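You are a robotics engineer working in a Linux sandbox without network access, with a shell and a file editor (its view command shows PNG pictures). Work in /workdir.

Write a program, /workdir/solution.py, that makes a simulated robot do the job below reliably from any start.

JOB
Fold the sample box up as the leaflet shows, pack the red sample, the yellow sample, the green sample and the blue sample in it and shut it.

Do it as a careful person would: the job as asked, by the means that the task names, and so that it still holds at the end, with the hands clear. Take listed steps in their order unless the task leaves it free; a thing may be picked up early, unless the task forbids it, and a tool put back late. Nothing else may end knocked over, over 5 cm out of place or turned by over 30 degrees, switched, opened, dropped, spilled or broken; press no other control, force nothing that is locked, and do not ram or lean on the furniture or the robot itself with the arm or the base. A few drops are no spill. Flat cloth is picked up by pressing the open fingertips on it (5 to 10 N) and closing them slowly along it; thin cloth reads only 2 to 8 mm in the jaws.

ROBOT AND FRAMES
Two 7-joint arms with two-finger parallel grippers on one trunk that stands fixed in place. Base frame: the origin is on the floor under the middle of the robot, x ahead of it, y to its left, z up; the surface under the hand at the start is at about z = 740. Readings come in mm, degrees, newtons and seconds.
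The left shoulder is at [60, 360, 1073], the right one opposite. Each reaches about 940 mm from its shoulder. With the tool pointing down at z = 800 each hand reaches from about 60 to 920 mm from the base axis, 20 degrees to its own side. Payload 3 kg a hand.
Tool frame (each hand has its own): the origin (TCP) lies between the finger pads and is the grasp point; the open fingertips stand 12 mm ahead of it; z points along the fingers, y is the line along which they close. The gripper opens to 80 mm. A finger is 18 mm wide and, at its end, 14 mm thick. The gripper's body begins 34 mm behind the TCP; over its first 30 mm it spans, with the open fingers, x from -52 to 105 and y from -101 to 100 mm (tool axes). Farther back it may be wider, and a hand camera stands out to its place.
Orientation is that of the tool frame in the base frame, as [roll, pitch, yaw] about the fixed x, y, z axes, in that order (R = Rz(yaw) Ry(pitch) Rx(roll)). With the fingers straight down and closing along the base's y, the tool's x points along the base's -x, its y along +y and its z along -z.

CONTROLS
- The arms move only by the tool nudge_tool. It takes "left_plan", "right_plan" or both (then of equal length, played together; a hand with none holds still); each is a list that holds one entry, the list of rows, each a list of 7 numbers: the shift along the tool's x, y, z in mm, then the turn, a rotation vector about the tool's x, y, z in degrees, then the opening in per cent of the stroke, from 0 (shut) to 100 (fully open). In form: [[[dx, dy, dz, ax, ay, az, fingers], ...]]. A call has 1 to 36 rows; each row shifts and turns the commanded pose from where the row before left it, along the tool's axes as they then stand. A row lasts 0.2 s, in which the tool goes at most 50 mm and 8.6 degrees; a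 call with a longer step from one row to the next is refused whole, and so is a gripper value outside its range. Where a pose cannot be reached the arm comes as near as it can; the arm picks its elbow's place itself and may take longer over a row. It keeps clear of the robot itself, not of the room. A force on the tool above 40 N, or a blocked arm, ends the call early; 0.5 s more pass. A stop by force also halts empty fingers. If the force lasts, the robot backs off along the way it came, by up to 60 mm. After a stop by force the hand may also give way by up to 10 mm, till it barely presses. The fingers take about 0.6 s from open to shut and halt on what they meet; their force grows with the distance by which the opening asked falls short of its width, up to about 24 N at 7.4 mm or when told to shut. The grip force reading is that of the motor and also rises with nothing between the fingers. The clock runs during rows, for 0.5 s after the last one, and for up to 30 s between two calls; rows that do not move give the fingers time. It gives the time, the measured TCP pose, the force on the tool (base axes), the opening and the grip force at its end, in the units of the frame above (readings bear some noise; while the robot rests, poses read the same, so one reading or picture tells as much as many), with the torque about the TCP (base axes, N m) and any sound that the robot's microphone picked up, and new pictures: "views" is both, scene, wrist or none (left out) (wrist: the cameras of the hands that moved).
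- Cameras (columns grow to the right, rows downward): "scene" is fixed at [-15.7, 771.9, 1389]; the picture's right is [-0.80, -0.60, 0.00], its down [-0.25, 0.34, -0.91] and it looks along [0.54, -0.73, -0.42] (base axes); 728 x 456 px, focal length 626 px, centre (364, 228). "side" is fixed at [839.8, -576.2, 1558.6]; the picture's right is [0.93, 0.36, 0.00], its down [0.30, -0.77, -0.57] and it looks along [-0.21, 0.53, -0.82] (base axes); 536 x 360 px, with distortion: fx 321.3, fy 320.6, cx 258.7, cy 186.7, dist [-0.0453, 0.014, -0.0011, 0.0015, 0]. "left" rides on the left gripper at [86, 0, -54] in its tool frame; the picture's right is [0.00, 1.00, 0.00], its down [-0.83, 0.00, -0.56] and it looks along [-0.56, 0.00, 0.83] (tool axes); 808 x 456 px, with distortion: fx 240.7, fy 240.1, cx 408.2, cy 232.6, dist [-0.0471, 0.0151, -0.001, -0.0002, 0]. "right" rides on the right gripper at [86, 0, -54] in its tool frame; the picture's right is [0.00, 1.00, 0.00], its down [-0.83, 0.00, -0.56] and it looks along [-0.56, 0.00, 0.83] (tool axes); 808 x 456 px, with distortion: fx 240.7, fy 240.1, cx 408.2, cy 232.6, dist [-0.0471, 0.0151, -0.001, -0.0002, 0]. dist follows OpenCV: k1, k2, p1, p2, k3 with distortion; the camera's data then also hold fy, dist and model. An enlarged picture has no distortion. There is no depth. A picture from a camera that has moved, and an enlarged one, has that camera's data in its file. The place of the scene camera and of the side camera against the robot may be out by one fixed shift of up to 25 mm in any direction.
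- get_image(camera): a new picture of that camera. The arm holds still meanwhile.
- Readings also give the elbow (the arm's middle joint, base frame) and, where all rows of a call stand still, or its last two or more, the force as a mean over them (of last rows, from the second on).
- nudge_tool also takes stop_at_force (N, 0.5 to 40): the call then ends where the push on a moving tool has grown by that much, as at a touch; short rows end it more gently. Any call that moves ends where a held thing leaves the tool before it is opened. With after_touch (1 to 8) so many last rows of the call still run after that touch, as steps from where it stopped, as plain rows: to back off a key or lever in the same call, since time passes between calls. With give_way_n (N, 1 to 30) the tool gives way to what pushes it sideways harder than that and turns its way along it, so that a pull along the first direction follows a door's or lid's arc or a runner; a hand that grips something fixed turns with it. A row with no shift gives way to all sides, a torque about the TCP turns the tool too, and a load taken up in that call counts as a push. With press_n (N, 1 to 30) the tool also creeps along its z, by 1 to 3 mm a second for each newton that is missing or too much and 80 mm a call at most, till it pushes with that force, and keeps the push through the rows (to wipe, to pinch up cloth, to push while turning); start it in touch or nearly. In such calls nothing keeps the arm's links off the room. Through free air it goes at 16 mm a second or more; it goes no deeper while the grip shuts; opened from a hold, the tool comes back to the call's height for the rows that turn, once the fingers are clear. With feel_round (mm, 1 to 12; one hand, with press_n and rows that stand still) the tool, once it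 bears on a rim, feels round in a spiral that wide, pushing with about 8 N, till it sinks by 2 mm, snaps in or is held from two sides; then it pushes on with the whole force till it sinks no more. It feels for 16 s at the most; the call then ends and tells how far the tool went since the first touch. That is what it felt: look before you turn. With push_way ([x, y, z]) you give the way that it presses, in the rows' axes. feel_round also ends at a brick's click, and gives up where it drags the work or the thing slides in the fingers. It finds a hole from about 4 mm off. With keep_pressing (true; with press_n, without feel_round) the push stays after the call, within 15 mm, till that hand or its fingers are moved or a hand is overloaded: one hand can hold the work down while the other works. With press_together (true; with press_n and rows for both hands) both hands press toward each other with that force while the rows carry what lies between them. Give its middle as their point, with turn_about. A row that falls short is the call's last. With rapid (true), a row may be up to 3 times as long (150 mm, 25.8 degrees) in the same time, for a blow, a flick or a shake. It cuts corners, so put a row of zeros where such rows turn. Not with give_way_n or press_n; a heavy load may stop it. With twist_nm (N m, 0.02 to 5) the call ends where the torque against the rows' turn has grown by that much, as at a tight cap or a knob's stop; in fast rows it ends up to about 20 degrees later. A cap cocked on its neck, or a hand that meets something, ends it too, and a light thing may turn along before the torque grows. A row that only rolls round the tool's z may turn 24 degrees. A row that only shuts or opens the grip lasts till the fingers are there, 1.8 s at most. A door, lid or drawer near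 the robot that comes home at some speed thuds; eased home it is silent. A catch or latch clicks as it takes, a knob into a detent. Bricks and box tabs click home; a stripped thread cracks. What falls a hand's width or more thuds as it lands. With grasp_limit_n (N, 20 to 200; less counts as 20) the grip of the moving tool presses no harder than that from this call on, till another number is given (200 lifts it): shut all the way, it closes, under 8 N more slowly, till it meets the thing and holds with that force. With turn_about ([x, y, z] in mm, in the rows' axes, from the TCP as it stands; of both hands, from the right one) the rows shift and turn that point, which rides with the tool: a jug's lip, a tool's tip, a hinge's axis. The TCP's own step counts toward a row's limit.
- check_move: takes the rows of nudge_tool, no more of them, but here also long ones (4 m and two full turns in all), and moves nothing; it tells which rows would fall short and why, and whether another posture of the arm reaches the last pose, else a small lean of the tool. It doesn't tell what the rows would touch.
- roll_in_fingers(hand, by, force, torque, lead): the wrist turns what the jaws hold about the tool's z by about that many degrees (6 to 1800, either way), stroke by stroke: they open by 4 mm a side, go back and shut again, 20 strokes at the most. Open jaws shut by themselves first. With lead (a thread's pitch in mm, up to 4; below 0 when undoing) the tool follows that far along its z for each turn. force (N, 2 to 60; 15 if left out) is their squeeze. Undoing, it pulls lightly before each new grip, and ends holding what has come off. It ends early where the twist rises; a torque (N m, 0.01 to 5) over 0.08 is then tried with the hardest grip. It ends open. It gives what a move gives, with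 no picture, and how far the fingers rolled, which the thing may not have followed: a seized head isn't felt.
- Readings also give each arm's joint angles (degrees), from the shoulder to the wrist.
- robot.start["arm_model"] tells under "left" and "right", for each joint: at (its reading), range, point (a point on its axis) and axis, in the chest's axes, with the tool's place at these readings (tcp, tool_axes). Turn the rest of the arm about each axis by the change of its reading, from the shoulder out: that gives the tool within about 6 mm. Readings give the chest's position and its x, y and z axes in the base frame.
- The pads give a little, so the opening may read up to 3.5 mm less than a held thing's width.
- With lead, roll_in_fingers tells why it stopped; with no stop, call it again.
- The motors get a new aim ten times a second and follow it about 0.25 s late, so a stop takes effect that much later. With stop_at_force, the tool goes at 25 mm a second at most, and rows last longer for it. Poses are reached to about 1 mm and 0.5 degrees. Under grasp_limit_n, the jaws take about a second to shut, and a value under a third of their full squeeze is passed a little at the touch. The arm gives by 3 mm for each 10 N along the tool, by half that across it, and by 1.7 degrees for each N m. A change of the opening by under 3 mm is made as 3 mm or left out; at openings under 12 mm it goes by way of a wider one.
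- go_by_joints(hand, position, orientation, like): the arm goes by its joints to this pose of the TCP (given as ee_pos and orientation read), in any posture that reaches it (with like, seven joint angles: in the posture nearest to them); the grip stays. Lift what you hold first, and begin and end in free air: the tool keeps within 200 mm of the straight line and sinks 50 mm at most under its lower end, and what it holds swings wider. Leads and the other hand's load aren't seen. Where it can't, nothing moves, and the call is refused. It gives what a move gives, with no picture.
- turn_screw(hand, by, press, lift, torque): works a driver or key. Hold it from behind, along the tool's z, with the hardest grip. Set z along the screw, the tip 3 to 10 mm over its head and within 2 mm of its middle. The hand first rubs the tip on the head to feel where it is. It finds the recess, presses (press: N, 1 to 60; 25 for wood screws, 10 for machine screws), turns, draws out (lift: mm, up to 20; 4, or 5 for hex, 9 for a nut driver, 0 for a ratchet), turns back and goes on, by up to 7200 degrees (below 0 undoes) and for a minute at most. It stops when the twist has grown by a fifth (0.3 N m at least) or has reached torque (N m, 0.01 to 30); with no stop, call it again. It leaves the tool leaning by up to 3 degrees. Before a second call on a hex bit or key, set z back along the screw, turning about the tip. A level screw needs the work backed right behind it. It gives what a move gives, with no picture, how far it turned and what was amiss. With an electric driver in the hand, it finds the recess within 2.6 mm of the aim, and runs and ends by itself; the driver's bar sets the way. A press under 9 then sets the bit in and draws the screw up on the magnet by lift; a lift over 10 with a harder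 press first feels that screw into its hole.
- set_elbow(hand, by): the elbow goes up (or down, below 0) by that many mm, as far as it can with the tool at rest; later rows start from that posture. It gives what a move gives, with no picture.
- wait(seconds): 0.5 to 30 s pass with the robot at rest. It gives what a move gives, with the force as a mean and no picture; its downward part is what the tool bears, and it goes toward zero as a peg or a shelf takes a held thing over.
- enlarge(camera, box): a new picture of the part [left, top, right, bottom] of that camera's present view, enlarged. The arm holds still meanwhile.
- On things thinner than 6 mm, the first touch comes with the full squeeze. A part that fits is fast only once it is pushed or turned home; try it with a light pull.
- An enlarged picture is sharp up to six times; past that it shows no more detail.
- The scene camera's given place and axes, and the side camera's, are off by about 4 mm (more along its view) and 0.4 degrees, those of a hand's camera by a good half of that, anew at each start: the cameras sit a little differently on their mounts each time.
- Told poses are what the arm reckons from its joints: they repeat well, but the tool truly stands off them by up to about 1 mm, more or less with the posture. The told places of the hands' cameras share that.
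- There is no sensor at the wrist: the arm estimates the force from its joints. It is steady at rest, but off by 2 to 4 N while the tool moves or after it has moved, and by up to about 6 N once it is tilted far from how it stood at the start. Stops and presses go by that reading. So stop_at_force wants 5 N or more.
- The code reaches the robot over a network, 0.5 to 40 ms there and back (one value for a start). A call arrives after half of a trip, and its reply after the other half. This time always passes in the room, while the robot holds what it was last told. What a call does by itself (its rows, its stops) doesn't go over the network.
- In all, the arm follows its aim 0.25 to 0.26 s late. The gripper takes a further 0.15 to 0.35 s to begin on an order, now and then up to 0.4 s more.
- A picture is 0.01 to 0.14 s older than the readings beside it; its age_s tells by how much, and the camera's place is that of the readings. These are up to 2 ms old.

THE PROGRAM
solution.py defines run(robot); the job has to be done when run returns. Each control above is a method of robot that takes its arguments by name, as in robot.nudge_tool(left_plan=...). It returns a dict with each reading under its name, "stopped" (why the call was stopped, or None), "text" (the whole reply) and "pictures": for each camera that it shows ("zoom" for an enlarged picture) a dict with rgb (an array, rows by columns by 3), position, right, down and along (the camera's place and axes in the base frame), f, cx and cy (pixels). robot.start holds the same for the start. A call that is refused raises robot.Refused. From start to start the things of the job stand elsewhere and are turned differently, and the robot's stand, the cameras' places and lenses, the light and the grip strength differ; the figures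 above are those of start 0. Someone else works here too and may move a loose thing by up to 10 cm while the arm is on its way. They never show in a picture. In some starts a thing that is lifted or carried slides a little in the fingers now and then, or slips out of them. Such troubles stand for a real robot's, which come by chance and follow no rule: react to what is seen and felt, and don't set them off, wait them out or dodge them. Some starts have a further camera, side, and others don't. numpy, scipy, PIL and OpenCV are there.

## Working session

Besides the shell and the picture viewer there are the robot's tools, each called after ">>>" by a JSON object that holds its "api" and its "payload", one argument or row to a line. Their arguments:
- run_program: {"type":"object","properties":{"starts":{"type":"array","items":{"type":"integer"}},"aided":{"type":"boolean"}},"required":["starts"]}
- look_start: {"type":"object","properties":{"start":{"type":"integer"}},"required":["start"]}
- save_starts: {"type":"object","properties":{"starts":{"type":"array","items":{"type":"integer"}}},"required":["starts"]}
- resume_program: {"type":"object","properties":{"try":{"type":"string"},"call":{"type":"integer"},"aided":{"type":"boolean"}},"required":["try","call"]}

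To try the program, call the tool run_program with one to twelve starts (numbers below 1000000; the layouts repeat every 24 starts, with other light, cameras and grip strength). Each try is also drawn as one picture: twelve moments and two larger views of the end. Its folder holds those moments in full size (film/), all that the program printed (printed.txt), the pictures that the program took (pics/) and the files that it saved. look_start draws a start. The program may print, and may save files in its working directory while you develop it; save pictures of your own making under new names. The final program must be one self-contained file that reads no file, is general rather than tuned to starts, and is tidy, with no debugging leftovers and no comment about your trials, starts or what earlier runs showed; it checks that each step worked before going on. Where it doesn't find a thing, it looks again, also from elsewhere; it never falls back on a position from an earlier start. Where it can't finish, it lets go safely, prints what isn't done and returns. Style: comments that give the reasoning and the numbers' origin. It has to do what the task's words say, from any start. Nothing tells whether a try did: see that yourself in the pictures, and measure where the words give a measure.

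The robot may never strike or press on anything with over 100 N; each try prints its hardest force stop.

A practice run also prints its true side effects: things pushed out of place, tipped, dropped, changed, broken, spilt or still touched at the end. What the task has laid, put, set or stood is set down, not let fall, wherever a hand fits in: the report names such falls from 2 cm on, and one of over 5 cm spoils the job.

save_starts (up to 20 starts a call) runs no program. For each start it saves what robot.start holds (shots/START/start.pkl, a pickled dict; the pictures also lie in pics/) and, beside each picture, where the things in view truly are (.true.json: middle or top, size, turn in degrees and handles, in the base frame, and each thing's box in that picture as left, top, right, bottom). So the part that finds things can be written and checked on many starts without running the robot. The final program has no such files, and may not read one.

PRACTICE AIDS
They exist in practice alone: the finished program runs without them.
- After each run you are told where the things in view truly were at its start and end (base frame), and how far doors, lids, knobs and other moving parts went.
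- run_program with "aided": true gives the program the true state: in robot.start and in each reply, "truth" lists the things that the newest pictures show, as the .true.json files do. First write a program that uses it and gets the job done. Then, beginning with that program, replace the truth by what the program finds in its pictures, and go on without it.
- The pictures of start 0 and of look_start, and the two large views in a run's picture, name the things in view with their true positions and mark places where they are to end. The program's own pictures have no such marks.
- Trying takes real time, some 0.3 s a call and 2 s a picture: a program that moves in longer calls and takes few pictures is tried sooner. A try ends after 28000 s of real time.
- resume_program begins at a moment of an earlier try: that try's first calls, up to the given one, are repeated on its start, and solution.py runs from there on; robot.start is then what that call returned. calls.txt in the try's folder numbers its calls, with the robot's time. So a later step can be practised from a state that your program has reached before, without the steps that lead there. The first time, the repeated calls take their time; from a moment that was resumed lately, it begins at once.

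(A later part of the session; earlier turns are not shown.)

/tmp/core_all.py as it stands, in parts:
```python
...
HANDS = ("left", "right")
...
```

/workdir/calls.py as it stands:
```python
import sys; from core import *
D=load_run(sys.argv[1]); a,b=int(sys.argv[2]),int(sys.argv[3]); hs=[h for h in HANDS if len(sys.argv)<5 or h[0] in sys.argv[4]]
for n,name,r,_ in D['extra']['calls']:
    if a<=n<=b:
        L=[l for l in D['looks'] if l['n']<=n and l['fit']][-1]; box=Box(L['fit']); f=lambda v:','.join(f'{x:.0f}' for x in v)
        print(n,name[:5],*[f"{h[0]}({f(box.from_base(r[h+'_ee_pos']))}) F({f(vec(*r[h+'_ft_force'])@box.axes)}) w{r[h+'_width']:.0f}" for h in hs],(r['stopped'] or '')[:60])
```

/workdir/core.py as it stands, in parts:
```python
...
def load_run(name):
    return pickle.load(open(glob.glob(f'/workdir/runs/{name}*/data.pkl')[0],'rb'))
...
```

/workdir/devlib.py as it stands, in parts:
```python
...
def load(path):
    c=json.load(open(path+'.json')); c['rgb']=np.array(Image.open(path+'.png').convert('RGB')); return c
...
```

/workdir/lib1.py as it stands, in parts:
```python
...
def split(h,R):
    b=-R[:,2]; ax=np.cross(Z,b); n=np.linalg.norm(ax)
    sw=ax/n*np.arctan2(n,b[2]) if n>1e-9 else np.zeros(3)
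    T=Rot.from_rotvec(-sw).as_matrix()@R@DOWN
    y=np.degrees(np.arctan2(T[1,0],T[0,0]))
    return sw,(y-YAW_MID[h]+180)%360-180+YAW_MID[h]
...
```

```bash
cd /workdir; cat > /tmp/j2.py <<'E'
import sys; sys.path.insert(0,'/workdir')
from core import *
D=load_run(sys.argv[1]); a,b=int(sys.argv[2]),int(sys.argv[3]); h=sys.argv[4]
last=None
for n,name,r,_ in D['extra']['calls']:
    if a<=n<=b:
        q=np.array(r[h+'_joint angles'])
        if last is None or np.abs(q-last).max()>8 or name.startswith('go_by'):
            f=lambda v:','.join(f'{x:.0f}' for x in v)
            print(n,name[:6],f(r[h+'_ee_pos']),'o',f(r[h+'_orientation']),'J',f(q),'el',f(r[h+'_elbow']))
            last=q
E
python3 /tmp/j2.py 089_start113 486 680 left; echo; python3 /tmp/j2.py 089_start107 551 860 left
```

```text
487 nudge_ 519,172,1000 o 180,0,180 J -16,-5,38,134,4,49,19 el 111,321,1393
488 nudge_ 605,-90,850 o 180,0,-180 J 15,48,31,87,-30,53,56 el 322,247,1232
495 nudge_ 600,-72,780 o -165,-0,-180 J 4,54,36,98,-30,30,51 el 351,290,1204
498 nudge_ 600,-83,780 o -180,-0,-180 J 16,54,29,88,-32,47,57 el 337,242,1200
504 nudge_ 600,-81,890 o -180,-0,-180 J 13,43,32,90,-26,55,54 el 309,257,1257
505 nudge_ 520,181,1000 o -180,-0,-180 J -15,-5,36,134,4,50,18 el 111,324,1394
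511 nudge_ 440,470,1019 o -180,-0,-180 J -28,-23,11,150,6,53,-21 el 24,322,1395
533 nudge_ 521,180,999 o -180,-0,-180 J -14,-4,35,134,4,50,19 el 113,324,1393
543 nudge_ 748,193,889 o -180,-10,75 J -10,46,33,86,-38,61,-68 el 338,362,1245
549 nudge_ 747,196,759 o -180,-10,75 J -7,58,28,83,-45,51,-64 el 369,357,1178
551 nudge_ 747,196,839 o -180,-10,75 J -9,50,31,86,-41,56,-67 el 350,362,1224
552 nudge_ 660,-130,840 o 180,-10,1 J 13,63,43,70,-53,58,-115 el 349,236,1161
561 nudge_ 519,177,999 o -180,0,-180 J -15,-5,37,135,4,49,19 el 110,323,1394
568 go_by_ 519,176,999 o -180,0,180 J -15,-5,37,135,4,49,19 el 111,323,1393
572 nudge_ 732,105,890 o 180,0,26 J -11,51,43,83,-37,61,-114 el 349,359,1225
578 nudge_ 735,107,759 o 180,0,26 J -7,64,37,78,-43,52,-112 el 376,349,1153
580 nudge_ 735,107,840 o 180,0,26 J -10,56,41,82,-40,57,-114 el 361,357,1200
581 nudge_ 582,-176,840 o -180,-0,0 J 17,62,44,72,-44,63,-114 el 337,215,1168
584 nudge_ 583,-176,762 o 180,0,1 J 19,70,42,68,-48,59,-114 el 343,204,1121
586 nudge_ 582,-176,848 o 180,0,1 J 16,62,45,72,-44,64,-114 el 337,217,1171
590 nudge_ 519,177,998 o 180,0,-180 J -15,-5,36,135,4,49,19 el 111,323,1393
597 go_by_ 519,177,998 o 180,0,180 J -15,-5,36,135,4,49,19 el 111,323,1393
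601 nudge_ 834,84,888 o -180,30,109 J -9,65,42,65,-15,44,-55 el 377,355,1152
607 nudge_ 834,85,759 o -180,30,109 J -5,78,38,56,-15,38,-60 el 386,337,1072
610 nudge_ 740,11,798 o 180,30,90 J -10,68,45,79,-19,37,-66 el 380,357,1137
617 nudge_ 743,11,1020 o -180,30,90 J -14,50,53,78,-12,54,-62 el 341,363,1240
618 nudge_ 442,469,1021 o -180,-0,-180 J -63,-32,46,149,26,58,-37 el 58,229,1372
640 nudge_ 522,177,1001 o 180,-0,-180 J -64,-27,82,132,32,57,-2 el 74,206,1361
652 nudge_ 621,-80,850 o -180,45,91 J -115,-48,141,99,96,57,-118 el 226,131,1237
662 nudge_ 621,-44,809 o -180,25,90 J -107,-56,131,97,83,55,-106 el 204,98,1203
664 nudge_ 620,-66,807 o 180,25,90 J -129,-46,162,96,59,38,-98 el 256,157,1237
667 nudge_ 620,-48,778 o 180,25,90 J -115,-55,142,96,78,47,-106 el 229,112,1203
669 nudge_ 620,-48,890 o 180,25,90 J -109,-43,135,100,69,52,-99 el 200,134,1264
672 nudge_ 520,178,1000 o 180,-0,-180 J -66,-37,82,131,43,63,-9 el 61,160,1331
676 go_by_ 520,177,1000 o -180,-0,-180 J -66,-37,82,131,42,63,-9 el 61,160,1331
679 nudge_ 620,-80,850 o 180,45,91 J -116,-47,142,99,95,55,-119 el 226,134,1240

552 nudge_ 521,180,1019 o -180,-0,-180 J 7,-6,14,133,2,52,20 el 107,334,1395
553 nudge_ 440,470,1017 o -180,-0,-180 J -8,-23,-8,150,-4,52,-13 el 12,366,1396
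575 nudge_ 522,181,999 o -180,-0,-180 J 7,-4,14,134,2,50,20 el 117,333,1393
585 nudge_ 821,146,888 o 180,-10,-28 J -5,56,31,69,-29,53,-181 el 364,344,1191
591 nudge_ 820,145,759 o 180,-10,-28 J -2,69,27,63,-32,44,-180 el 383,333,1115
593 nudge_ 820,146,838 o 180,-10,-28 J -4,60,30,68,-30,49,-180 el 373,342,1166
594 nudge_ 662,-128,840 o 180,-10,1 J 25,56,22,72,-32,50,-123 el 323,204,1186
597 nudge_ 658,-131,762 o 180,-10,1 J 27,64,20,68,-34,45,-122 el 332,191,1139
599 nudge_ 658,-131,850 o -180,-10,1 J 25,55,22,72,-32,51,-123 el 320,203,1192
603 nudge_ 519,176,1001 o 180,0,-180 J 14,-4,8,134,0,50,22 el 115,335,1394
613 nudge_ 883,151,891 o 180,32,-179 J 16,56,-2,69,-17,25,30 el 357,278,1180
618 nudge_ 882,154,816 o 180,32,-179 J 16,64,-3,66,-17,20,31 el 369,275,1135
622 nudge_ 742,41,802 o 180,32,90 J -16,68,48,82,-20,36,-68 el 379,385,1140
629 nudge_ 742,40,1019 o 180,32,90 J -21,50,57,82,-13,53,-64 el 337,390,1243
630 nudge_ 441,469,1021 o -180,-0,180 J -69,-36,51,148,32,60,-41 el 69,204,1360
652 nudge_ 520,178,1001 o 180,0,180 J -66,-36,82,132,41,61,-8 el 61,165,1335
656 go_by_ 520,178,1001 o 180,0,180 J -66,-36,82,132,41,61,-8 el 61,165,1335
663 nudge_ 746,206,891 o 180,-0,-133 J -123,-61,117,86,57,69,32 el 282,152,1193
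669 nudge_ 746,207,762 o 180,0,-134 J -127,-72,125,83,64,60,29 el 304,149,1127
672 nudge_ 650,116,800 o 180,0,-180 J -110,-58,126,102,58,53,-10 el 221,107,1202
684 nudge_ 678,115,890 o 180,-0,-179 J -110,-54,119,97,52,63,-7 el 222,122,1228
690 nudge_ 678,116,759 o 180,-0,-179 J -116,-64,129,94,60,54,-10 el 252,111,1162
693 nudge_ 584,-131,840 o 180,-0,-179 J -99,-63,126,81,54,64,18 el 172,70,1174
698 nudge_ 678,117,840 o 180,-0,-179 J -111,-58,122,96,57,60,-8 el 231,114,1202
706 nudge_ 520,179,1000 o 180,0,-180 J -66,-38,82,132,43,62,-9 el 59,160,1331
713 go_by_ 520,178,1000 o 180,0,-180 J -66,-38,82,132,43,62,-9 el 60,160,1331
717 nudge_ 677,114,890 o 180,0,-179 J -109,-54,119,97,52,63,-6 el 220,121,1228
723 nudge_ 679,115,760 o 180,0,-179 J -115,-65,128,94,61,54,-10 el 249,109,1160
726 nudge_ 582,-131,840 o 180,0,-179 J -98,-63,125,82,55,64,18 el 169,69,1173
731 nudge_ 678,115,840 o 180,0,-179 J -111,-59,122,96,57,60,-8 el 230,112,1201
739 nudge_ 522,179,1000 o -180,-0,-180 J -67,-38,82,131,44,63,-10 el 63,158,1330
746 go_by_ 522,179,1000 o -180,-0,-180 J -67,-38,82,131,43,63,-10 el 63,158,1330
750 nudge_ 679,114,890 o -180,-0,-179 J -110,-54,119,96,52,63,-6 el 224,124,1228
756 nudge_ 680,114,759 o -180,-0,-179 J -116,-65,128,93,61,55,-10 el 252,111,1159
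759 nudge_ 583,-132,841 o -180,-0,-179 J -98,-63,125,81,55,64,18 el 171,70,1173
764 nudge_ 680,114,839 o -180,0,-179 J -111,-59,122,96,57,60,-8 el 231,112,1199
772 nudge_ 521,180,1000 o -180,0,180 J -66,-38,82,131,44,63,-10 el 60,157,1329
779 go_by_ 520,179,1000 o -180,0,180 J -66,-38,82,132,44,63,-10 el 61,157,1329
783 nudge_ 678,114,890 o -180,-0,180 J -110,-54,119,97,52,63,-7 el 222,123,1228
789 nudge_ 679,114,760 o -180,0,180 J -115,-65,128,93,61,54,-11 el 251,110,1160
792 nudge_ 582,-130,840 o -180,0,-180 J -98,-63,125,82,55,64,18 el 168,69,1174
797 nudge_ 678,114,840 o 180,0,-180 J -111,-59,122,96,57,60,-8 el 230,112,1200
805 nudge_ 522,178,1000 o -180,-0,180 J -66,-37,82,131,43,62,-9 el 62,161,1332
812 go_by_ 522,178,1000 o 180,-0,180 J -67,-37,82,131,42,63,-9 el 63,160,1331
816 nudge_ 680,112,889 o -180,0,-0 J -125,-40,142,98,30,53,-176 el 248,183,1273
822 nudge_ 682,112,759 o -180,0,-0 J -128,-55,146,94,41,44,-182 el 281,155,1198
824 nudge_ 682,110,839 o -180,0,-0 J -124,-47,141,97,37,50,-180 el 258,163,1242
825 nudge_ 583,-130,839 o -180,0,0 J -109,-54,143,83,36,56,-155 el 202,99,1208
828 nudge_ 582,-133,762 o -180,-0,1 J -109,-62,144,80,42,51,-156 el 209,83,1160
830 nudge_ 582,-132,850 o -180,-0,1 J -106,-54,139,83,39,58,-156 el 193,94,1208
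834 nudge_ 522,178,1000 o 180,0,-180 J -68,-46,82,130,50,68,-14 el 56,126,1300
846 nudge_ 622,-78,849 o -180,45,90 J -111,-51,135,99,100,61,-118 el 216,118,1227
856 nudge_ 620,-43,809 o 180,25,90 J -106,-57,130,98,85,56,-106 el 200,94,1200
858 nudge_ 620,-60,808 o -180,25,91 J -90,-92,97,97,117,87,-99 el 144,45,1052
859 nudge_ 620,-59,890 o -180,25,91 J -90,-80,96,98,105,86,-99 el 143,47,1119
```

```bash
cd /workdir; cat > /tmp/j3.py <<'E'
import sys,glob,pickle; sys.path.insert(0,'/workdir')
from core import *
for d in sorted(glob.glob('/workdir/runs/08[1249]*/data.pkl')+glob.glob('/workdir/runs/079*/data.pkl')):
    D=pickle.load(open(d,'rb')); C=D['extra']['calls']
    out=[]
    for h in HANDS:
        bad=[(n,r) for n,_,r,_ in C if r[h+'_joint angles'][1]<-26 or abs(r[h+'_joint angles'][0])>70]
        if bad:
            n,r=bad[0]; f=lambda v:','.join(f'{x:.0f}' for x in v)
            out.append(f"{h} {len(bad)} calls first #{n} at {f(r[h+'_ee_pos'])} J {f(r[h+'_joint angles'][:3])}; lowest z {min(r[h+'_ee_pos'][2] for _,r in bad):.0f}")
    if out: print(d.split('/')[-2],' | '.join(out))
E
python3 /tmp/j3.py
```

```text
079_start17 left 17 calls first #623 at 437,473,1018 J -46,-26,30; lowest z 1018
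079_start5 right 35 calls first #697 at 439,-472,1021 J -46,-26,29; lowest z 1021
079_start9 right 1 calls first #585 at 440,-470,1150 J -26,-30,8; lowest z 1150
081_start1 left 53 calls first #605 at 442,474,1022 J -63,-32,45; lowest z 801
081_start23 left 17 calls first #542 at 435,470,1020 J -47,-27,30; lowest z 1020
081_start29 left 1 calls first #532 at 436,469,1127 J -14,-30,-2; lowest z 1127
081_start40 right 3 calls first #581 at 440,-470,1072 J -16,-27,0; lowest z 1072
084_start50 right 1 calls first #44 at 438,-468,1150 J -20,-30,3; lowest z 1150
084_start53 left 1 calls first #520 at 438,471,1017 J -48,-26,31; lowest z 1017
084_start64 right 1 calls first #594 at 441,-471,1068 J -15,-26,-1; lowest z 1068
089_start107 left 249 calls first #630 at 441,469,1021 J -69,-36,51; lowest z 759
089_start113 left 72 calls first #618 at 442,469,1021 J -63,-32,46; lowest z 777
```

```bash
cd /workdir; python3 calls.py 089_start98 325 392 | cut -c1-220; grep -n "click" runs/089_start98/calls.txt | head
```

```text
326 nudge l(3,183,119) F(-2,1,-1) w38 r(-19,-50,190) F(-2,2,0) w80 
327 nudge l(3,183,120) F(-3,1,-0) w38 r(-1,-103,109) F(-2,-0,-0) w80 
329 set_e l(3,183,120) F(-2,-1,-2) w38 r(-1,-103,109) F(-1,-0,-1) w80 
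330 nudge l(3,183,120) F(-2,-0,-2) w38 r(-0,-103,54) F(-1,2,0) w80 
331 nudge l(3,183,120) F(-2,-1,-2) w38 r(-0,-103,18) F(-2,1,-1) w80 
332 nudge l(2,183,120) F(-2,-1,-2) w38 r(-1,-103,16) F(-10,1,22) w80 
333 nudge l(2,183,120) F(-2,-1,-2) w38 r(-0,-103,16) F(-12,1,27) w80 
335 nudge l(3,183,100) F(-2,1,1) w38 r(-1,-102,16) F(-12,2,28) w80 
336 nudge l(2,184,84) F(-2,-1,-2) w38 r(-1,-102,16) F(-12,1,27) w80 
337 nudge l(3,79,62) F(-2,1,2) w38 r(-1,-102,16) F(-11,1,27) w80 
338 nudge l(3,72,60) F(-3,1,4) w34 r(-1,-102,16) F(-11,1,27) w80 
339 nudge l(3,67,57) F(-1,4,2) w37 r(-1,-102,16) F(-11,1,27) w80 
340 nudge l(4,64,53) F(-1,3,7) w34 r(-1,-102,16) F(-11,1,26) w80 
341 nudge l(4,62,50) F(-0,1,8) w31 r(-1,-102,16) F(-10,1,26) w80 
342 nudge l(4,62,44) F(0,-1,8) w26 r(-1,-102,16) F(-10,1,26) w80 
343 nudge l(4,64,37) F(1,-2,8) w23 r(-1,-102,16) F(-11,1,27) w80 
344 nudge l(3,61,33) F(-1,-0,3) w32 r(-1,-102,16) F(-10,1,27) w80 
345 nudge l(3,57,29) F(-1,-1,1) w42 r(-1,-102,16) F(-10,1,27) w80 
346 nudge l(3,56,25) F(-2,-1,1) w42 r(-1,-102,16) F(-10,1,27) w80 
347 nudge l(3,57,22) F(-0,-5,-1) w37 r(-1,-102,16) F(-10,2,27) w80 
348 nudge l(3,60,18) F(1,-5,-1) w29 r(-1,-102,16) F(-10,2,27) w80 
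349 nudge l(3,62,17) F(1,-6,2) w25 r(-1,-102,16) F(-10,2,27) w80 
350 nudge l(3,66,18) F(-3,-3,1) w20 r(0,-101,16) F(-8,4,26) w80 
351 nudge l(3,69,17) F(-1,-4,-1) w12 r(0,-101,16) F(-7,4,26) w80 
352 nudge l(5,72,16) F(-3,1,0) w9 r(3,-103,16) F(-2,-0,3) w80 stopped in row 3 (right hand): the force on the tool passed 
353 nudge l(4,71,17) F(-2,-0,-0) w39 r(3,-103,16) F(-2,0,4) w80 
354 nudge l(4,72,152) F(-1,-0,-1) w39 r(2,-102,149) F(-1,1,-2) w80 
355 nudge l(4,132,151) F(-1,1,-2) w39 r(2,-163,148) F(-1,1,0) w80 
356 nudge l(4,132,151) F(-1,1,-2) w39 r(2,-163,148) F(-1,1,0) w80 
357 nudge l(-84,329,260) F(-2,1,-1) w39 r(1,-163,148) F(-1,1,1) w80 
358 nudge l(-84,330,260) F(-2,-1,-2) w39 r(-21,-50,188) F(-2,1,-2) w80 
360 nudge l(-84,330,260) F(-2,-0,-2) w39 r(-21,-50,188) F(-2,2,-0) w80 
361 go_by l(-84,330,260) F(-0,-0,-2) w39 r(-21,-50,188) F(-3,1,-0) w80 
363 nudge l(-83,327,260) F(-0,0,-2) w39 r(-22,-53,188) F(-2,1,-0) w80 
364 nudge l(-83,327,260) F(-2,2,-0) w39 r(-85,-270,261) F(-2,3,-2) w80 
365 nudge l(2,69,111) F(-1,1,-1) w0 r(-85,-270,261) F(-2,4,-0) w80 
367 nudge l(1,68,80) F(-4,0,-0) w0 r(-85,-270,261) F(-2,4,-0) w80 
368 nudge l(3,70,63) F(0,0,-1) w0 r(-85,-270,261) F(-2,4,-0) w80 
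369 nudge l(4,68,62) F(-8,7,22) w0 r(-85,-270,261) F(-2,4,-0) w80 
370 nudge l(2,70,109) F(-0,1,-2) w0 r(-85,-270,261) F(-2,4,-0) w80 
371 nudge l(3,71,148) F(-1,1,0) w0 r(-85,-270,260) F(-2,3,-0) w80 
372 nudge l(-82,333,258) F(-1,-0,-1) w0 r(-85,-270,261) F(-1,4,-0) w80 
373 nudge l(-82,332,258) F(-1,0,0) w0 r(-19,-50,190) F(-2,1,-2) w80 
375 nudge l(-82,332,258) F(-1,0,0) w0 r(-20,-50,190) F(-1,1,-2) w80 
377 nudge l(-83,332,258) F(-1,0,-0) w0 r(-20,-50,190) F(-1,1,-2) w80 
378 nudge l(-83,332,258) F(-1,-0,-0) w0 r(-85,-270,260) F(-1,1,-0) w80 
379 nudge l(3,70,108) F(-0,1,-0) w0 r(-85,-270,261) F(-1,2,-0) w80 
381 nudge l(3,70,78) F(-1,-0,-2) w0 r(-85,-270,261) F(-1,2,-0) w80 
382 nudge l(3,69,63) F(-1,1,0) w0 r(-84,-270,261) F(-1,2,-0) w80 
383 nudge l(3,68,62) F(-7,6,24) w0 r(-85,-269,261) F(-1,2,-0) w80 
384 nudge l(3,70,109) F(0,0,-2) w0 r(-84,-270,261) F(-1,2,-0) w80 
385 nudge l(2,69,150) F(-1,-0,-2) w0 r(-84,-270,261) F(-1,2,-0) w80 
386 nudge l(-83,332,259) F(-1,-1,-0) w0 r(-84,-270,261) F(-2,0,-2) w80 
387 nudge l(-83,332,259) F(-2,-0,-1) w0 r(-20,-49,190) F(-2,1,0) w80 
389 nudge l(-83,332,259) F(-2,1,-0) w0 r(-19,-49,190) F(-2,0,-0) w80 
391 nudge l(-82,331,259) F(-2,1,-0) w0 r(-19,-50,190) F(-2,0,-0) w80 
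392 nudge l(-82,331,259) F(1,1,0) w0 r(-85,-269,260) F(-2,1,-1) w80 
```

```bash
cd /workdir; cat spikes.py; cat spikes2.py; for n in 073 074 079 081 082 084 089; do echo "== $n"; python3 spikes.py $n 2>&1 | cut -c1-250; done
```

```text
import sys,glob,re; from core import *
for d in sorted(glob.glob('/workdir/runs/*/data.pkl')):
    run=d.split('/')[-2]
    if int(run[:3])<int(sys.argv[1]): continue
    D=pickle.load(open(d,'rb')); C=D['extra'].get('calls',[]); f=lambda v:','.join(f'{x:.0f}' for x in v)
    for i,(n,name,r,_) in enumerate(C):
        s=r['stopped'] or ''
        if 'its limit' not in s or not i: continue
        h='left' if 'left hand' in s else 'right'; p=C[i-1][2]
        Ls=[l for l in D['looks'] if l['n']<=n and l['fit']]
        if not Ls: continue
        box=Box(Ls[-1]['fit']); st=[v[0] for k,v in D['points'].items() if k<n][-1:]
        ax=Rotation.from_euler('xyz',p[h+'_orientation'],degrees=True).as_matrix()
        print(run,n,st and st[0][:22],h[0],re.search(r'at (\d+) N',s).group(1)+'N','row',re.search(r'row (\d+)',s) and re.search(r'row (\d+)',s).group(1),f"({f(box.from_base(p[h+'_ee_pos']))})->({f(box.from_base(r[h+'_ee_pos']))}) F({f(vec(*p[h+'_ft_force'])@box.axes)}) w{p[h+'_width']:.0f} lean{np.degrees(np.arccos(-ax[2,2])):.1f}")
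import sys,glob,re; from core import *
from collections import Counter
expo=Counter(); ev=[]
for d in sorted(glob.glob('/workdir/runs/*/data.pkl')):
    run=d.split('/')[-2]
    if int(run[:3])<int(sys.argv[1]): continue
    D=pickle.load(open(d,'rb'))
    if not isinstance(D,dict): continue
    C=D['extra'].get('calls',[])
    st=int(run.split('start')[1].split('_')[0]); edge=550 if st%24 in (4,5,11,13,17,19) else 500
    m=re.search(r'edge(\d+)',open(d.replace('data.pkl','printed.txt')).read())
    if m: edge=int(m.group(1))
    for i,(n,name,r,_) in enumerate(C):
        Ls=[l for l in D['looks'] if l['n']<=n and l['fit']]
        if not Ls or not i: continue
        box=Box(Ls[-1]['fit']); p=C[i-1][2]
        for h in HANDS:
            q=box.from_base(p[h+'_ee_pos'])
            if p[h+'_ft_force'][2]>9 and q[2]<22 and abs(q[0])<80 and np.linalg.norm(vec(*r[h+'_ee_pos'])-p[h+'_ee_pos'])<70:
                panel='lid' if q[1]<-119 else 'back' if q[1]<-72 else 'base' if q[1]<72 else 'front' if q[1]<120 else 'inner'
                over=box['x']-90<edge
                expo[panel,over]+=1
                s=r['stopped'] or ''
                if 'its limit' in s and h+' hand' in s:
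                    N=int(re.search(r'at (\d+) N',s).group(1))
                    if N>50: ev.append((panel,over)); print(run,n,panel,f"edge{edge} x{box['x']:.0f} y{box['y']:.0f} yaw{box['yaw']:.1f}",h,N,'N',q.round(),round(p[h+'_ft_force'][2]))
print({k:(Counter(ev)[k],v) for k,v in sorted(expo.items())})
== 073
073_start11 100 turn_blank r 198N row 2 (-1,-140,15)->(-1,-137,15) F(-3,-2,12) w80 lean0.3
073_start11 301 lift_inner_wall l 40N row 9 (-1,185,56)->(0,185,12) F(0,0,-0) w0 lean0.3
073_start13 160 raise_side[-1] l 46N row 27 (27,54,15)->(29,56,16) F(4,1,22) w79 lean8.2
073_start16 88 raise_side[1] l 40N row 2 (-31,52,16)->(-31,52,16) F(-6,5,23) w80 lean8.3
073_start4 106 raise_side[1] r 40N row 10 (156,-52,57)->(156,-52,14) F(1,-1,-0) w0 lean18.2
074_start11 103 survey r 40N row 2 (1,-15,16)->(7,-13,17) F(-4,-2,9) w80 lean12.1
074_start6 43 survey r 40N row 6 (-37,-24,16)->(-14,-31,17) F(4,1,9) w79 lean12.0
079_start18 115 raise_side[1] l 40N row 2 (-29,51,16)->(-29,52,16) F(-6,5,24) w80 lean7.9
079_start20 382 roll_inner_wall r 40N row 3 (0,-124,15)->(1,-124,15) F(-7,-3,25) w80 lean0.2
079_start20 415 roll_inner_wall r 246N row 3 (1,-125,15)->(5,-125,15) F(-4,-1,28) w80 lean0.1
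079_start3 455 bend_in_air['flap'] l 42N row 1 (3,22,16)->(3,21,16) F(-7,6,25) w80 lean7.9
079_start5 114 raise_side[1] l 40N row 2 (-28,53,16)->(-28,53,16) F(-4,6,25) w80 lean7.8
079_start5 328 roll_inner_wall r 396N row 5 (0,-125,15)->(1,-121,15) F(-8,-1,26) w80 lean0.0
079_start8 166 raise_side[-1] l 40N row 2 (27,51,16)->(25,51,17) F(3,2,22) w79 lean8.0
079_start8 415 roll_inner_wall l 42N row 4 (4,60,58)->(5,59,58) F(-9,11,28) w34 lean0.8
079_start8 444 roll_inner_wall l 44N row 2 (2,61,58)->(3,60,58) F(-11,13,36) w30 lean0.7
079_start8 471 roll_inner_wall l 40N row 3 (0,69,56)->(1,68,57) F(-6,10,16) w37 lean0.8
079_start8 498 roll_inner_wall l 43N row 2 (4,61,58)->(5,61,57) F(-10,9,36) w29 lean0.8
079_start8 527 roll_inner_wall l 53N row 2 (4,64,57)->(5,63,57) F(-9,14,34) w28 lean0.7
081_start29 248 lift_inner_wall r 192N row 12 (0,-145,16)->(0,-146,16) F(-10,2,25) w80 lean7.7
081_start37 311 lift_inner_wall r 199N row 13 (1,-145,16)->(4,-146,16) F(-8,2,26) w80 lean7.4
082_start17 232 turn_blank r 40N row 3 (2,-86,18)->(2,-87,16) F(-0,0,1) w80 lean8.3
082_start19 266 turn_blank r 135N row 22 (1,-142,16)->(4,-142,16) F(-11,0,28) w45 lean7.7
082_start29 175 turn_blank r 142N row 21 (-1,-139,16)->(0,-139,16) F(-11,0,27) w80 lean7.3
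082_start37 220 turn_blank r 375N row 13 (0,-141,16)->(-20,-132,39) F(-5,2,27) w80 lean7.6
082_start5 124 turn_blank r 52N row 36 (1,-142,15)->(1,-142,16) F(-7,0,28) w80 lean7.5
084_start54 330 raise_front r 40N row 19 (1,-50,16)->(2,-51,17) F(-5,-2,27) w30 lean5.7
084_start58 391 bend_in_air['flap'] l 40N row 1 (-0,20,16)->(0,18,16) F(-6,5,24) w79 lean8.1
084_start59 170 turn_ear[-1, -1] l 233N row 4 (-3,157,17)->(-5,152,14) F(-8,4,28) w50 lean13.6
089_start107 431 bend_in_air['flap'] l 41N row 1 (2,20,16)->(2,18,16) F(-7,3,25) w80 lean8.0
089_start115 310 roll_inner_wall l 40N row 5 (-1,68,16)->(1,67,15) F(-1,-1,0) w9 lean0.2
089_start98 352 roll_inner_wall r 104N row 3 (0,-101,16)->(3,-103,16) F(-7,4,26) w80 lean11.9
== 074
074_start11 103 survey r 40N row 2 (1,-15,16)->(7,-13,17) F(-4,-2,9) w80 lean12.1
074_start6 43 survey r 40N row 6 (-37,-24,16)->(-14,-31,17) F(4,1,9) w79 lean12.0
079_start18 115 raise_side[1] l 40N row 2 (-29,51,16)->(-29,52,16) F(-6,5,24) w80 lean7.9
079_start20 382 roll_inner_wall r 40N row 3 (0,-124,15)->(1,-124,15) F(-7,-3,25) w80 lean0.2
079_start20 415 roll_inner_wall r 246N row 3 (1,-125,15)->(5,-125,15) F(-4,-1,28) w80 lean0.1
079_start3 455 bend_in_air['flap'] l 42N row 1 (3,22,16)->(3,21,16) F(-7,6,25) w80 lean7.9
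079_start5 114 raise_side[1] l 40N row 2 (-28,53,16)->(-28,53,16) F(-4,6,25) w80 lean7.8
079_start5 328 roll_inner_wall r 396N row 5 (0,-125,15)->(1,-121,15) F(-8,-1,26) w80 lean0.0
079_start8 166 raise_side[-1] l 40N row 2 (27,51,16)->(25,51,17) F(3,2,22) w79 lean8.0
079_start8 415 roll_inner_wall l 42N row 4 (4,60,58)->(5,59,58) F(-9,11,28) w34 lean0.8
079_start8 444 roll_inner_wall l 44N row 2 (2,61,58)->(3,60,58) F(-11,13,36) w30 lean0.7
079_start8 471 roll_inner_wall l 40N row 3 (0,69,56)->(1,68,57) F(-6,10,16) w37 lean0.8
079_start8 498 roll_inner_wall l 43N row 2 (4,61,58)->(5,61,57) F(-10,9,36) w29 lean0.8
079_start8 527 roll_inner_wall l 53N row 2 (4,64,57)->(5,63,57) F(-9,14,34) w28 lean0.7
081_start29 248 lift_inner_wall r 192N row 12 (0,-145,16)->(0,-146,16) F(-10,2,25) w80 lean7.7
081_start37 311 lift_inner_wall r 199N row 13 (1,-145,16)->(4,-146,16) F(-8,2,26) w80 lean7.4
082_start17 232 turn_blank r 40N row 3 (2,-86,18)->(2,-87,16) F(-0,0,1) w80 lean8.3
082_start19 266 turn_blank r 135N row 22 (1,-142,16)->(4,-142,16) F(-11,0,28) w45 lean7.7
082_start29 175 turn_blank r 142N row 21 (-1,-139,16)->(0,-139,16) F(-11,0,27) w80 lean7.3
082_start37 220 turn_blank r 375N row 13 (0,-141,16)->(-20,-132,39) F(-5,2,27) w80 lean7.6
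082_start5 124 turn_blank r 52N row 36 (1,-142,15)->(1,-142,16) F(-7,0,28) w80 lean7.5
084_start54 330 raise_front r 40N row 19 (1,-50,16)->(2,-51,17) F(-5,-2,27) w30 lean5.7
084_start58 391 bend_in_air['flap'] l 40N row 1 (-0,20,16)->(0,18,16) F(-6,5,24) w79 lean8.1
084_start59 170 turn_ear[-1, -1] l 233N row 4 (-3,157,17)->(-5,152,14) F(-8,4,28) w50 lean13.6
089_start107 431 bend_in_air['flap'] l 41N row 1 (2,20,16)->(2,18,16) F(-7,3,25) w80 lean8.0
089_start115 310 roll_inner_wall l 40N row 5 (-1,68,16)->(1,67,15) F(-1,-1,0) w9 lean0.2
089_start98 352 roll_inner_wall r 104N row 3 (0,-101,16)->(3,-103,16) F(-7,4,26) w80 lean11.9
== 079
079_start18 115 raise_side[1] l 40N row 2 (-29,51,16)->(-29,52,16) F(-6,5,24) w80 lean7.9
079_start20 382 roll_inner_wall r 40N row 3 (0,-124,15)->(1,-124,15) F(-7,-3,25) w80 lean0.2
079_start20 415 roll_inner_wall r 246N row 3 (1,-125,15)->(5,-125,15) F(-4,-1,28) w80 lean0.1
079_start3 455 bend_in_air['flap'] l 42N row 1 (3,22,16)->(3,21,16) F(-7,6,25) w80 lean7.9
079_start5 114 raise_side[1] l 40N row 2 (-28,53,16)->(-28,53,16) F(-4,6,25) w80 lean7.8
079_start5 328 roll_inner_wall r 396N row 5 (0,-125,15)->(1,-121,15) F(-8,-1,26) w80 lean0.0
079_start8 166 raise_side[-1] l 40N row 2 (27,51,16)->(25,51,17) F(3,2,22) w79 lean8.0
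079_start8 415 roll_inner_wall l 42N row 4 (4,60,58)->(5,59,58) F(-9,11,28) w34 lean0.8
079_start8 444 roll_inner_wall l 44N row 2 (2,61,58)->(3,60,58) F(-11,13,36) w30 lean0.7
079_start8 471 roll_inner_wall l 40N row 3 (0,69,56)->(1,68,57) F(-6,10,16) w37 lean0.8
079_start8 498 roll_inner_wall l 43N row 2 (4,61,58)->(5,61,57) F(-10,9,36) w29 lean0.8
079_start8 527 roll_inner_wall l 53N row 2 (4,64,57)->(5,63,57) F(-9,14,34) w28 lean0.7
081_start29 248 lift_inner_wall r 192N row 12 (0,-145,16)->(0,-146,16) F(-10,2,25) w80 lean7.7
081_start37 311 lift_inner_wall r 199N row 13 (1,-145,16)->(4,-146,16) F(-8,2,26) w80 lean7.4
082_start17 232 turn_blank r 40N row 3 (2,-86,18)->(2,-87,16) F(-0,0,1) w80 lean8.3
082_start19 266 turn_blank r 135N row 22 (1,-142,16)->(4,-142,16) F(-11,0,28) w45 lean7.7
082_start29 175 turn_blank r 142N row 21 (-1,-139,16)->(0,-139,16) F(-11,0,27) w80 lean7.3
082_start37 220 turn_blank r 375N row 13 (0,-141,16)->(-20,-132,39) F(-5,2,27) w80 lean7.6
082_start5 124 turn_blank r 52N row 36 (1,-142,15)->(1,-142,16) F(-7,0,28) w80 lean7.5
084_start54 330 raise_front r 40N row 19 (1,-50,16)->(2,-51,17) F(-5,-2,27) w30 lean5.7
084_start58 391 bend_in_air['flap'] l 40N row 1 (-0,20,16)->(0,18,16) F(-6,5,24) w79 lean8.1
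084_start59 170 turn_ear[-1, -1] l 233N row 4 (-3,157,17)->(-5,152,14) F(-8,4,28) w50 lean13.6
089_start107 431 bend_in_air['flap'] l 41N row 1 (2,20,16)->(2,18,16) F(-7,3,25) w80 lean8.0
089_start115 310 roll_inner_wall l 40N row 5 (-1,68,16)->(1,67,15) F(-1,-1,0) w9 lean0.2
089_start98 352 roll_inner_wall r 104N row 3 (0,-101,16)->(3,-103,16) F(-7,4,26) w80 lean11.9
== 081
081_start29 248 lift_inner_wall r 192N row 12 (0,-145,16)->(0,-146,16) F(-10,2,25) w80 lean7.7
081_start37 311 lift_inner_wall r 199N row 13 (1,-145,16)->(4,-146,16) F(-8,2,26) w80 lean7.4
082_start17 232 turn_blank r 40N row 3 (2,-86,18)->(2,-87,16) F(-0,0,1) w80 lean8.3
082_start19 266 turn_blank r 135N row 22 (1,-142,16)->(4,-142,16) F(-11,0,28) w45 lean7.7
082_start29 175 turn_blank r 142N row 21 (-1,-139,16)->(0,-139,16) F(-11,0,27) w80 lean7.3
082_start37 220 turn_blank r 375N row 13 (0,-141,16)->(-20,-132,39) F(-5,2,27) w80 lean7.6
082_start5 124 turn_blank r 52N row 36 (1,-142,15)->(1,-142,16) F(-7,0,28) w80 lean7.5
084_start54 330 raise_front r 40N row 19 (1,-50,16)->(2,-51,17) F(-5,-2,27) w30 lean5.7
084_start58 391 bend_in_air['flap'] l 40N row 1 (-0,20,16)->(0,18,16) F(-6,5,24) w79 lean8.1
084_start59 170 turn_ear[-1, -1] l 233N row 4 (-3,157,17)->(-5,152,14) F(-8,4,28) w50 lean13.6
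089_start107 431 bend_in_air['flap'] l 41N row 1 (2,20,16)->(2,18,16) F(-7,3,25) w80 lean8.0
089_start115 310 roll_inner_wall l 40N row 5 (-1,68,16)->(1,67,15) F(-1,-1,0) w9 lean0.2
089_start98 352 roll_inner_wall r 104N row 3 (0,-101,16)->(3,-103,16) F(-7,4,26) w80 lean11.9
== 082
082_start17 232 turn_blank r 40N row 3 (2,-86,18)->(2,-87,16) F(-0,0,1) w80 lean8.3
082_start19 266 turn_blank r 135N row 22 (1,-142,16)->(4,-142,16) F(-11,0,28) w45 lean7.7
082_start29 175 turn_blank r 142N row 21 (-1,-139,16)->(0,-139,16) F(-11,0,27) w80 lean7.3
082_start37 220 turn_blank r 375N row 13 (0,-141,16)->(-20,-132,39) F(-5,2,27) w80 lean7.6
082_start5 124 turn_blank r 52N row 36 (1,-142,15)->(1,-142,16) F(-7,0,28) w80 lean7.5
084_start54 330 raise_front r 40N row 19 (1,-50,16)->(2,-51,17) F(-5,-2,27) w30 lean5.7
084_start58 391 bend_in_air['flap'] l 40N row 1 (-0,20,16)->(0,18,16) F(-6,5,24) w79 lean8.1
084_start59 170 turn_ear[-1, -1] l 233N row 4 (-3,157,17)->(-5,152,14) F(-8,4,28) w50 lean13.6
089_start107 431 bend_in_air['flap'] l 41N row 1 (2,20,16)->(2,18,16) F(-7,3,25) w80 lean8.0
089_start115 310 roll_inner_wall l 40N row 5 (-1,68,16)->(1,67,15) F(-1,-1,0) w9 lean0.2
089_start98 352 roll_inner_wall r 104N row 3 (0,-101,16)->(3,-103,16) F(-7,4,26) w80 lean11.9
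== 084
084_start54 330 raise_front r 40N row 19 (1,-50,16)->(2,-51,17) F(-5,-2,27) w30 lean5.7
084_start58 391 bend_in_air['flap'] l 40N row 1 (-0,20,16)->(0,18,16) F(-6,5,24) w79 lean8.1
084_start59 170 turn_ear[-1, -1] l 233N row 4 (-3,157,17)->(-5,152,14) F(-8,4,28) w50 lean13.6
089_start107 431 bend_in_air['flap'] l 41N row 1 (2,20,16)->(2,18,16) F(-7,3,25) w80 lean8.0
089_start115 310 roll_inner_wall l 40N row 5 (-1,68,16)->(1,67,15) F(-1,-1,0) w9 lean0.2
089_start98 352 roll_inner_wall r 104N row 3 (0,-101,16)->(3,-103,16) F(-7,4,26) w80 lean11.9
== 089
089_start107 431 bend_in_air['flap'] l 41N row 1 (2,20,16)->(2,18,16) F(-7,3,25) w80 lean8.0
089_start115 310 roll_inner_wall l 40N row 5 (-1,68,16)->(1,67,15) F(-1,-1,0) w9 lean0.2
089_start98 352 roll_inner_wall r 104N row 3 (0,-101,16)->(3,-103,16) F(-7,4,26) w80 lean11.9
```

```bash
cd /workdir; for x in "079_start20 379 383" "079_start20 412 416" "079_start5 325 329" "089_start115 304 322" "084_start59 167 171"; do echo "== $x"; python3 calls.py $x | cut -c1-150; done; echo; python3 calls.py 089_start101 345 385 | cut -c1-150
```

```text
== 079_start20 379 383
379 nudge l(1,67,57) F(0,2,4) w37 r(0,-124,15) F(-7,-2,25) w80 
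380 nudge l(1,64,53) F(0,3,5) w34 r(0,-124,15) F(-8,-3,26) w80 
381 nudge l(1,62,50) F(0,3,9) w31 r(0,-124,15) F(-7,-3,25) w80 
382 nudge l(2,60,50) F(0,0,1) w27 r(1,-124,15) F(2,-2,2) w79 stopped in row 3 (right hand): the force on the tool passed 
383 nudge l(1,61,183) F(0,-1,-2) w26 r(0,-125,150) F(1,1,-3) w80 
== 079_start20 412 416
412 nudge l(0,56,22) F(1,-2,0) w42 r(1,-126,15) F(-5,-1,28) w80 
413 nudge l(0,56,19) F(1,-5,-1) w38 r(1,-126,15) F(-5,-1,28) w80 
414 nudge l(0,59,18) F(2,-5,-0) w31 r(1,-125,15) F(-4,-1,28) w80 
415 nudge l(1,61,18) F(-1,2,2) w19 r(5,-125,15) F(3,1,0) w79 stopped in row 3 (right hand): the force on the tool passed 
416 nudge l(1,61,151) F(-0,0,-1) w23 r(4,-125,150) F(2,0,-2) w80 
== 079_start5 325 329
325 nudge l(3,185,121) F(0,1,0) w38 r(1,-125,15) F(-8,-1,25) w80 
327 nudge l(3,185,100) F(-0,1,1) w38 r(0,-125,15) F(-8,-1,26) w80 
328 nudge l(3,183,90) F(1,2,-1) w38 r(1,-121,15) F(0,1,5) w80 stopped in row 5 (right hand): the force on the tool passed 
329 nudge l(2,183,226) F(-0,1,-0) w38 r(1,-122,148) F(0,0,-0) w80 
== 089_start115 304 322
304 nudge l(-1,62,17) F(0,-1,0) w17 r(2,-103,17) F(1,-2,-0) w80 
305 nudge l(-1,65,18) F(-0,-1,0) w13 r(2,-102,17) F(1,-2,-0) w80 
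306 nudge l(-1,69,17) F(-0,-2,-1) w9 r(2,-102,17) F(1,-1,-0) w80 
307 nudge l(-1,69,17) F(-0,-2,-1) w9 r(2,-102,17) F(1,-1,-0) w80 
308 nudge l(-1,68,16) F(-2,-1,5) w9 r(2,-102,17) F(1,-1,-1) w80 
309 nudge l(-1,68,16) F(-1,-1,0) w9 r(2,-102,17) F(1,-1,-0) w80 
310 nudge l(1,67,15) F(-0,-2,-1) w10 r(2,-102,17) F(1,-1,1) w80 stopped in row 5 (left hand): the force on the tool passed i
311 nudge l(1,67,15) F(0,-0,0) w39 r(2,-102,17) F(1,-1,-0) w80 
312 nudge l(1,67,150) F(-1,-1,-2) w39 r(1,-103,151) F(1,-0,-0) w80 
313 nudge l(1,127,149) F(-0,-2,-1) w39 r(2,-163,151) F(1,-0,-1) w80 
314 nudge l(1,126,149) F(-0,-2,-1) w39 r(2,-163,151) F(1,-1,0) w80 
315 nudge l(-132,331,260) F(0,-2,-1) w39 r(2,-163,151) F(1,-1,2) w80 
316 nudge l(-132,330,260) F(-0,-0,-1) w39 r(-20,-51,190) F(0,-2,2) w80 
318 nudge l(-131,330,260) F(1,-1,-1) w39 r(-20,-51,190) F(-0,-2,-0) w80 
320 nudge l(-131,331,260) F(1,-1,-1) w39 r(-23,-51,190) F(-0,-2,0) w80 
321 nudge l(-131,331,260) F(-1,-1,-1) w39 r(-150,-266,260) F(-2,-1,0) w80 
322 go_by l(-131,331,260) F(-0,-0,-2) w39 r(-149,-266,260) F(-1,-2,1) w80 
== 084_start59 167 171
167 nudge l(-4,157,17) F(-8,4,28) w50 r(-88,-49,71) F(0,0,-0) w80 
169 nudge l(-3,157,17) F(-8,4,28) w50 r(-88,-49,56) F(-1,0,1) w80 
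170 nudge l(-5,152,14) F(-0,-1,3) w50 r(-87,-48,47) F(0,-0,0) w80 stopped in row 4 (left hand): the force on the tool passed i
171 nudge l(-5,154,149) F(1,0,-0) w50 r(-88,-48,182) F(1,0,-0) w80 

345 nudge l(-21,72,40) F(2,1,4) w10 r(1,-246,255) F(-0,0,0) w60 
346 nudge l(-21,72,40) F(0,2,-1) w50 r(1,-246,255) F(-0,-0,0) w60 
347 nudge l(-20,73,110) F(1,-1,-0) w50 r(1,-246,255) F(-0,-0,0) w60 
348 nudge l(-20,72,150) F(-0,0,-0) w50 r(1,-246,256) F(1,-1,-0) w60 
349 nudge l(-84,339,261) F(-0,1,0) w50 r(1,-246,256) F(2,0,1) w60 
350 nudge l(-84,338,260) F(1,-1,-1) w50 r(-26,-48,230) F(1,-0,-0) w80 
352 nudge l(-84,338,260) F(0,-1,-1) w50 r(-26,-48,230) F(-1,1,1) w80 
354 nudge l(-98,332,260) F(-1,-1,-1) w50 r(114,-145,230) F(-0,-1,2) w80 
355 nudge l(-2,25,110) F(0,1,-0) w80 r(114,-145,230) F(-1,1,1) w80 
357 set_e l(-1,27,110) F(-1,1,-1) w80 r(116,-142,230) F(1,1,2) w80 
358 nudge l(-1,25,55) F(0,0,1) w80 r(116,-142,230) F(2,1,2) w80 
359 nudge l(-1,26,19) F(-1,1,-0) w80 r(116,-142,230) F(0,0,1) w80 
360 nudge l(-1,25,16) F(-5,4,15) w80 r(115,-142,231) F(0,0,1) w80 
361 nudge l(-0,25,16) F(-7,7,24) w80 r(115,-142,231) F(0,0,1) w80 
362 nudge l(-0,25,16) F(-7,6,24) w80 r(114,-148,158) F(-1,-0,0) w80 
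363 nudge l(-0,24,16) F(-7,7,24) w80 r(114,-181,107) F(0,1,0) w80 
364 nudge l(1,24,16) F(-2,3,24) w80 r(114,-181,108) F(0,-3,2) w3 
365 nudge l(1,23,16) F(-1,2,24) w80 r(84,-152,135) F(4,-4,1) w3 
366 wait l(1,23,16) F(-1,2,24) w80 r(84,-152,135) F(3,-4,2) w3 
367 nudge l(1,23,16) F(-1,2,23) w80 r(83,-151,136) F(1,1,-1) w50 
368 nudge l(1,23,16) F(-0,1,22) w80 r(78,-167,191) F(0,-1,-1) w50 
369 nudge l(-2,25,110) F(-1,-0,-1) w80 r(79,-167,191) F(0,-0,-0) w50 
370 nudge l(-2,25,151) F(0,-1,0) w80 r(79,-167,192) F(2,0,-0) w50 
371 nudge l(-99,334,261) F(1,-0,0) w80 r(79,-167,191) F(-0,0,-2) w50 
372 nudge l(-99,333,261) F(1,1,-0) w80 r(-20,-50,230) F(1,0,0) w80 
374 nudge l(-99,333,261) F(1,1,0) w80 r(-20,-50,230) F(0,1,0) w80 
376 nudge l(-97,333,261) F(-0,0,-1) w80 r(-113,-146,229) F(1,-1,1) w80 
377 nudge l(-2,25,111) F(1,-0,-1) w80 r(-113,-146,229) F(1,-0,0) w80 
379 nudge l(-1,25,56) F(0,1,0) w80 r(-112,-144,229) F(1,-0,-1) w80 
380 nudge l(-2,25,17) F(2,1,-1) w80 r(-112,-144,229) F(1,-0,-1) w80 
381 nudge l(-0,25,16) F(-3,4,18) w80 r(-113,-144,229) F(1,-0,-1) w80 
382 nudge l(-0,24,16) F(-5,6,23) w80 r(-113,-144,229) F(1,-0,-1) w80 
383 nudge l(-0,24,16) F(-5,6,24) w80 r(-113,-149,156) F(0,-1,-0) w80 
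384 nudge l(-0,24,16) F(-5,6,24) w80 r(-115,-182,107) F(2,0,1) w80 
385 nudge l(-0,24,16) F(-3,4,22) w80 r(-115,-183,107) F(3,0,-0) w2 
```

```bash
cd /workdir; python3 calls.py 089_start115 280 305 | cut -c1-170; cat > /tmp/p.py <<'E'
import sys,glob,pickle; sys.path.insert(0,'/workdir')
from core import *
from collections import Counter
T=Counter(); N=0
for d in sorted(glob.glob('/workdir/runs/089*/data.pkl')+glob.glob('/workdir/runs/084*/data.pkl')):
    D=pickle.load(open(d,'rb')); C=D['extra']['calls']; P=sorted(D['points']); N+=1
    row=[]
    for i,(n,name,r,_) in enumerate(C[1:],1):
        st=[D['points'][k][0] for k in P if k<n][-1:]
        st=st[0].split('[')[0] if st else ''
        p=C[i-1][2]
        for h in HANDS:
            if p[h+'_ft_force'][2]>14 and r[h+'_ft_force'][2]>14 and p[h+'_ee_pos'][2]<765: T[st]+=r['t']-p['t']
        if st=='roll_inner_wall' and r['left_ee_pos'][2]<810: row.append(f"{r['right_ft_force'][2]:.0f}")
    print(d.split('/')[-2],' '.join(row))
print({k:round(v/N) for k,v in T.items()}, round(sum(T.values())/N))
E
python3 /tmp/p.py
```

```text
280 nudge l(-1,181,121) F(-0,-0,-0) w38 r(-0,-103,54) F(0,-1,-0) w80 
281 nudge l(-1,181,121) F(-0,-0,-0) w38 r(0,-102,19) F(0,-2,0) w80 
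282 nudge l(-1,181,121) F(-0,-0,-0) w38 r(1,-102,16) F(-7,-2,20) w80 
283 nudge l(-2,181,122) F(-0,0,-0) w38 r(1,-102,16) F(-7,-2,26) w80 
285 nudge l(-1,180,101) F(-0,-1,-1) w38 r(1,-102,16) F(-8,-2,27) w80 
286 nudge l(-1,179,82) F(0,0,0) w38 r(1,-102,16) F(-7,-2,26) w80 
287 nudge l(-1,77,61) F(1,-1,5) w38 r(1,-102,16) F(-7,-2,26) w80 
288 nudge l(-1,68,59) F(-1,3,6) w34 r(1,-102,16) F(-7,-2,26) w80 
289 nudge l(-1,63,56) F(1,3,5) w37 r(1,-102,16) F(-7,-2,26) w80 
290 nudge l(-1,60,51) F(0,1,6) w34 r(1,-102,16) F(-7,-2,26) w80 
291 nudge l(-0,59,48) F(0,0,9) w31 r(1,-102,16) F(-6,-2,26) w80 
292 nudge l(-1,58,40) F(1,-2,6) w26 r(1,-102,16) F(-7,-2,26) w80 
293 nudge l(-1,61,36) F(-1,-2,7) w21 r(1,-102,16) F(-6,-2,26) w80 
294 nudge l(-2,58,31) F(-1,-1,3) w32 r(1,-102,16) F(-7,-2,26) w80 
295 nudge l(-2,53,26) F(-1,-2,1) w42 r(1,-102,16) F(-7,-2,26) w80 
296 nudge l(-1,53,24) F(0,-3,0) w42 r(1,-102,16) F(-7,-2,26) w80 
297 nudge l(-1,54,20) F(2,-3,1) w37 r(1,-101,16) F(-7,-1,26) w80 
298 nudge l(-0,58,17) F(-1,-1,-1) w31 r(3,-102,17) F(2,-2,2) w80 stopped in row 3 (left hand): the held thing left the tool; 
299 nudge l(-1,56,18) F(-2,-0,-0) w31 r(2,-102,17) F(1,-2,0) w80 stopped in row 3 (left hand): the held thing left the tool; 
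300 nudge l(-1,56,18) F(-2,-1,-0) w31 r(2,-102,17) F(1,-2,-0) w80 
301 nudge l(-0,60,18) F(-1,-0,2) w18 r(2,-102,17) F(1,-2,-0) w80 stopped in row 5 (left hand): the held thing left the tool; 
302 nudge l(-1,60,17) F(-1,0,-1) w24 r(2,-103,17) F(1,-2,0) w80 
303 nudge l(-1,62,17) F(0,-1,1) w18 r(2,-102,17) F(1,-2,-0) w80 stopped in row 4 (left hand): the held thing left the tool; 
304 nudge l(-1,62,17) F(0,-1,0) w17 r(2,-103,17) F(1,-2,-0) w80 
305 nudge l(-1,65,18) F(-0,-1,0) w13 r(2,-102,17) F(1,-2,-0) w80 Traceback (most recent call last):
  File "/tmp/p.py", line 13, in <module>
    if p[h+'_ft_force'][2]>14 and r[h+'_ft_force'][2]>14 and p[h+'_ee_pos'][2]<765: T[st]+=r['t']-p['t']
                                                                                           ~^^^^^
KeyError: 't'
```

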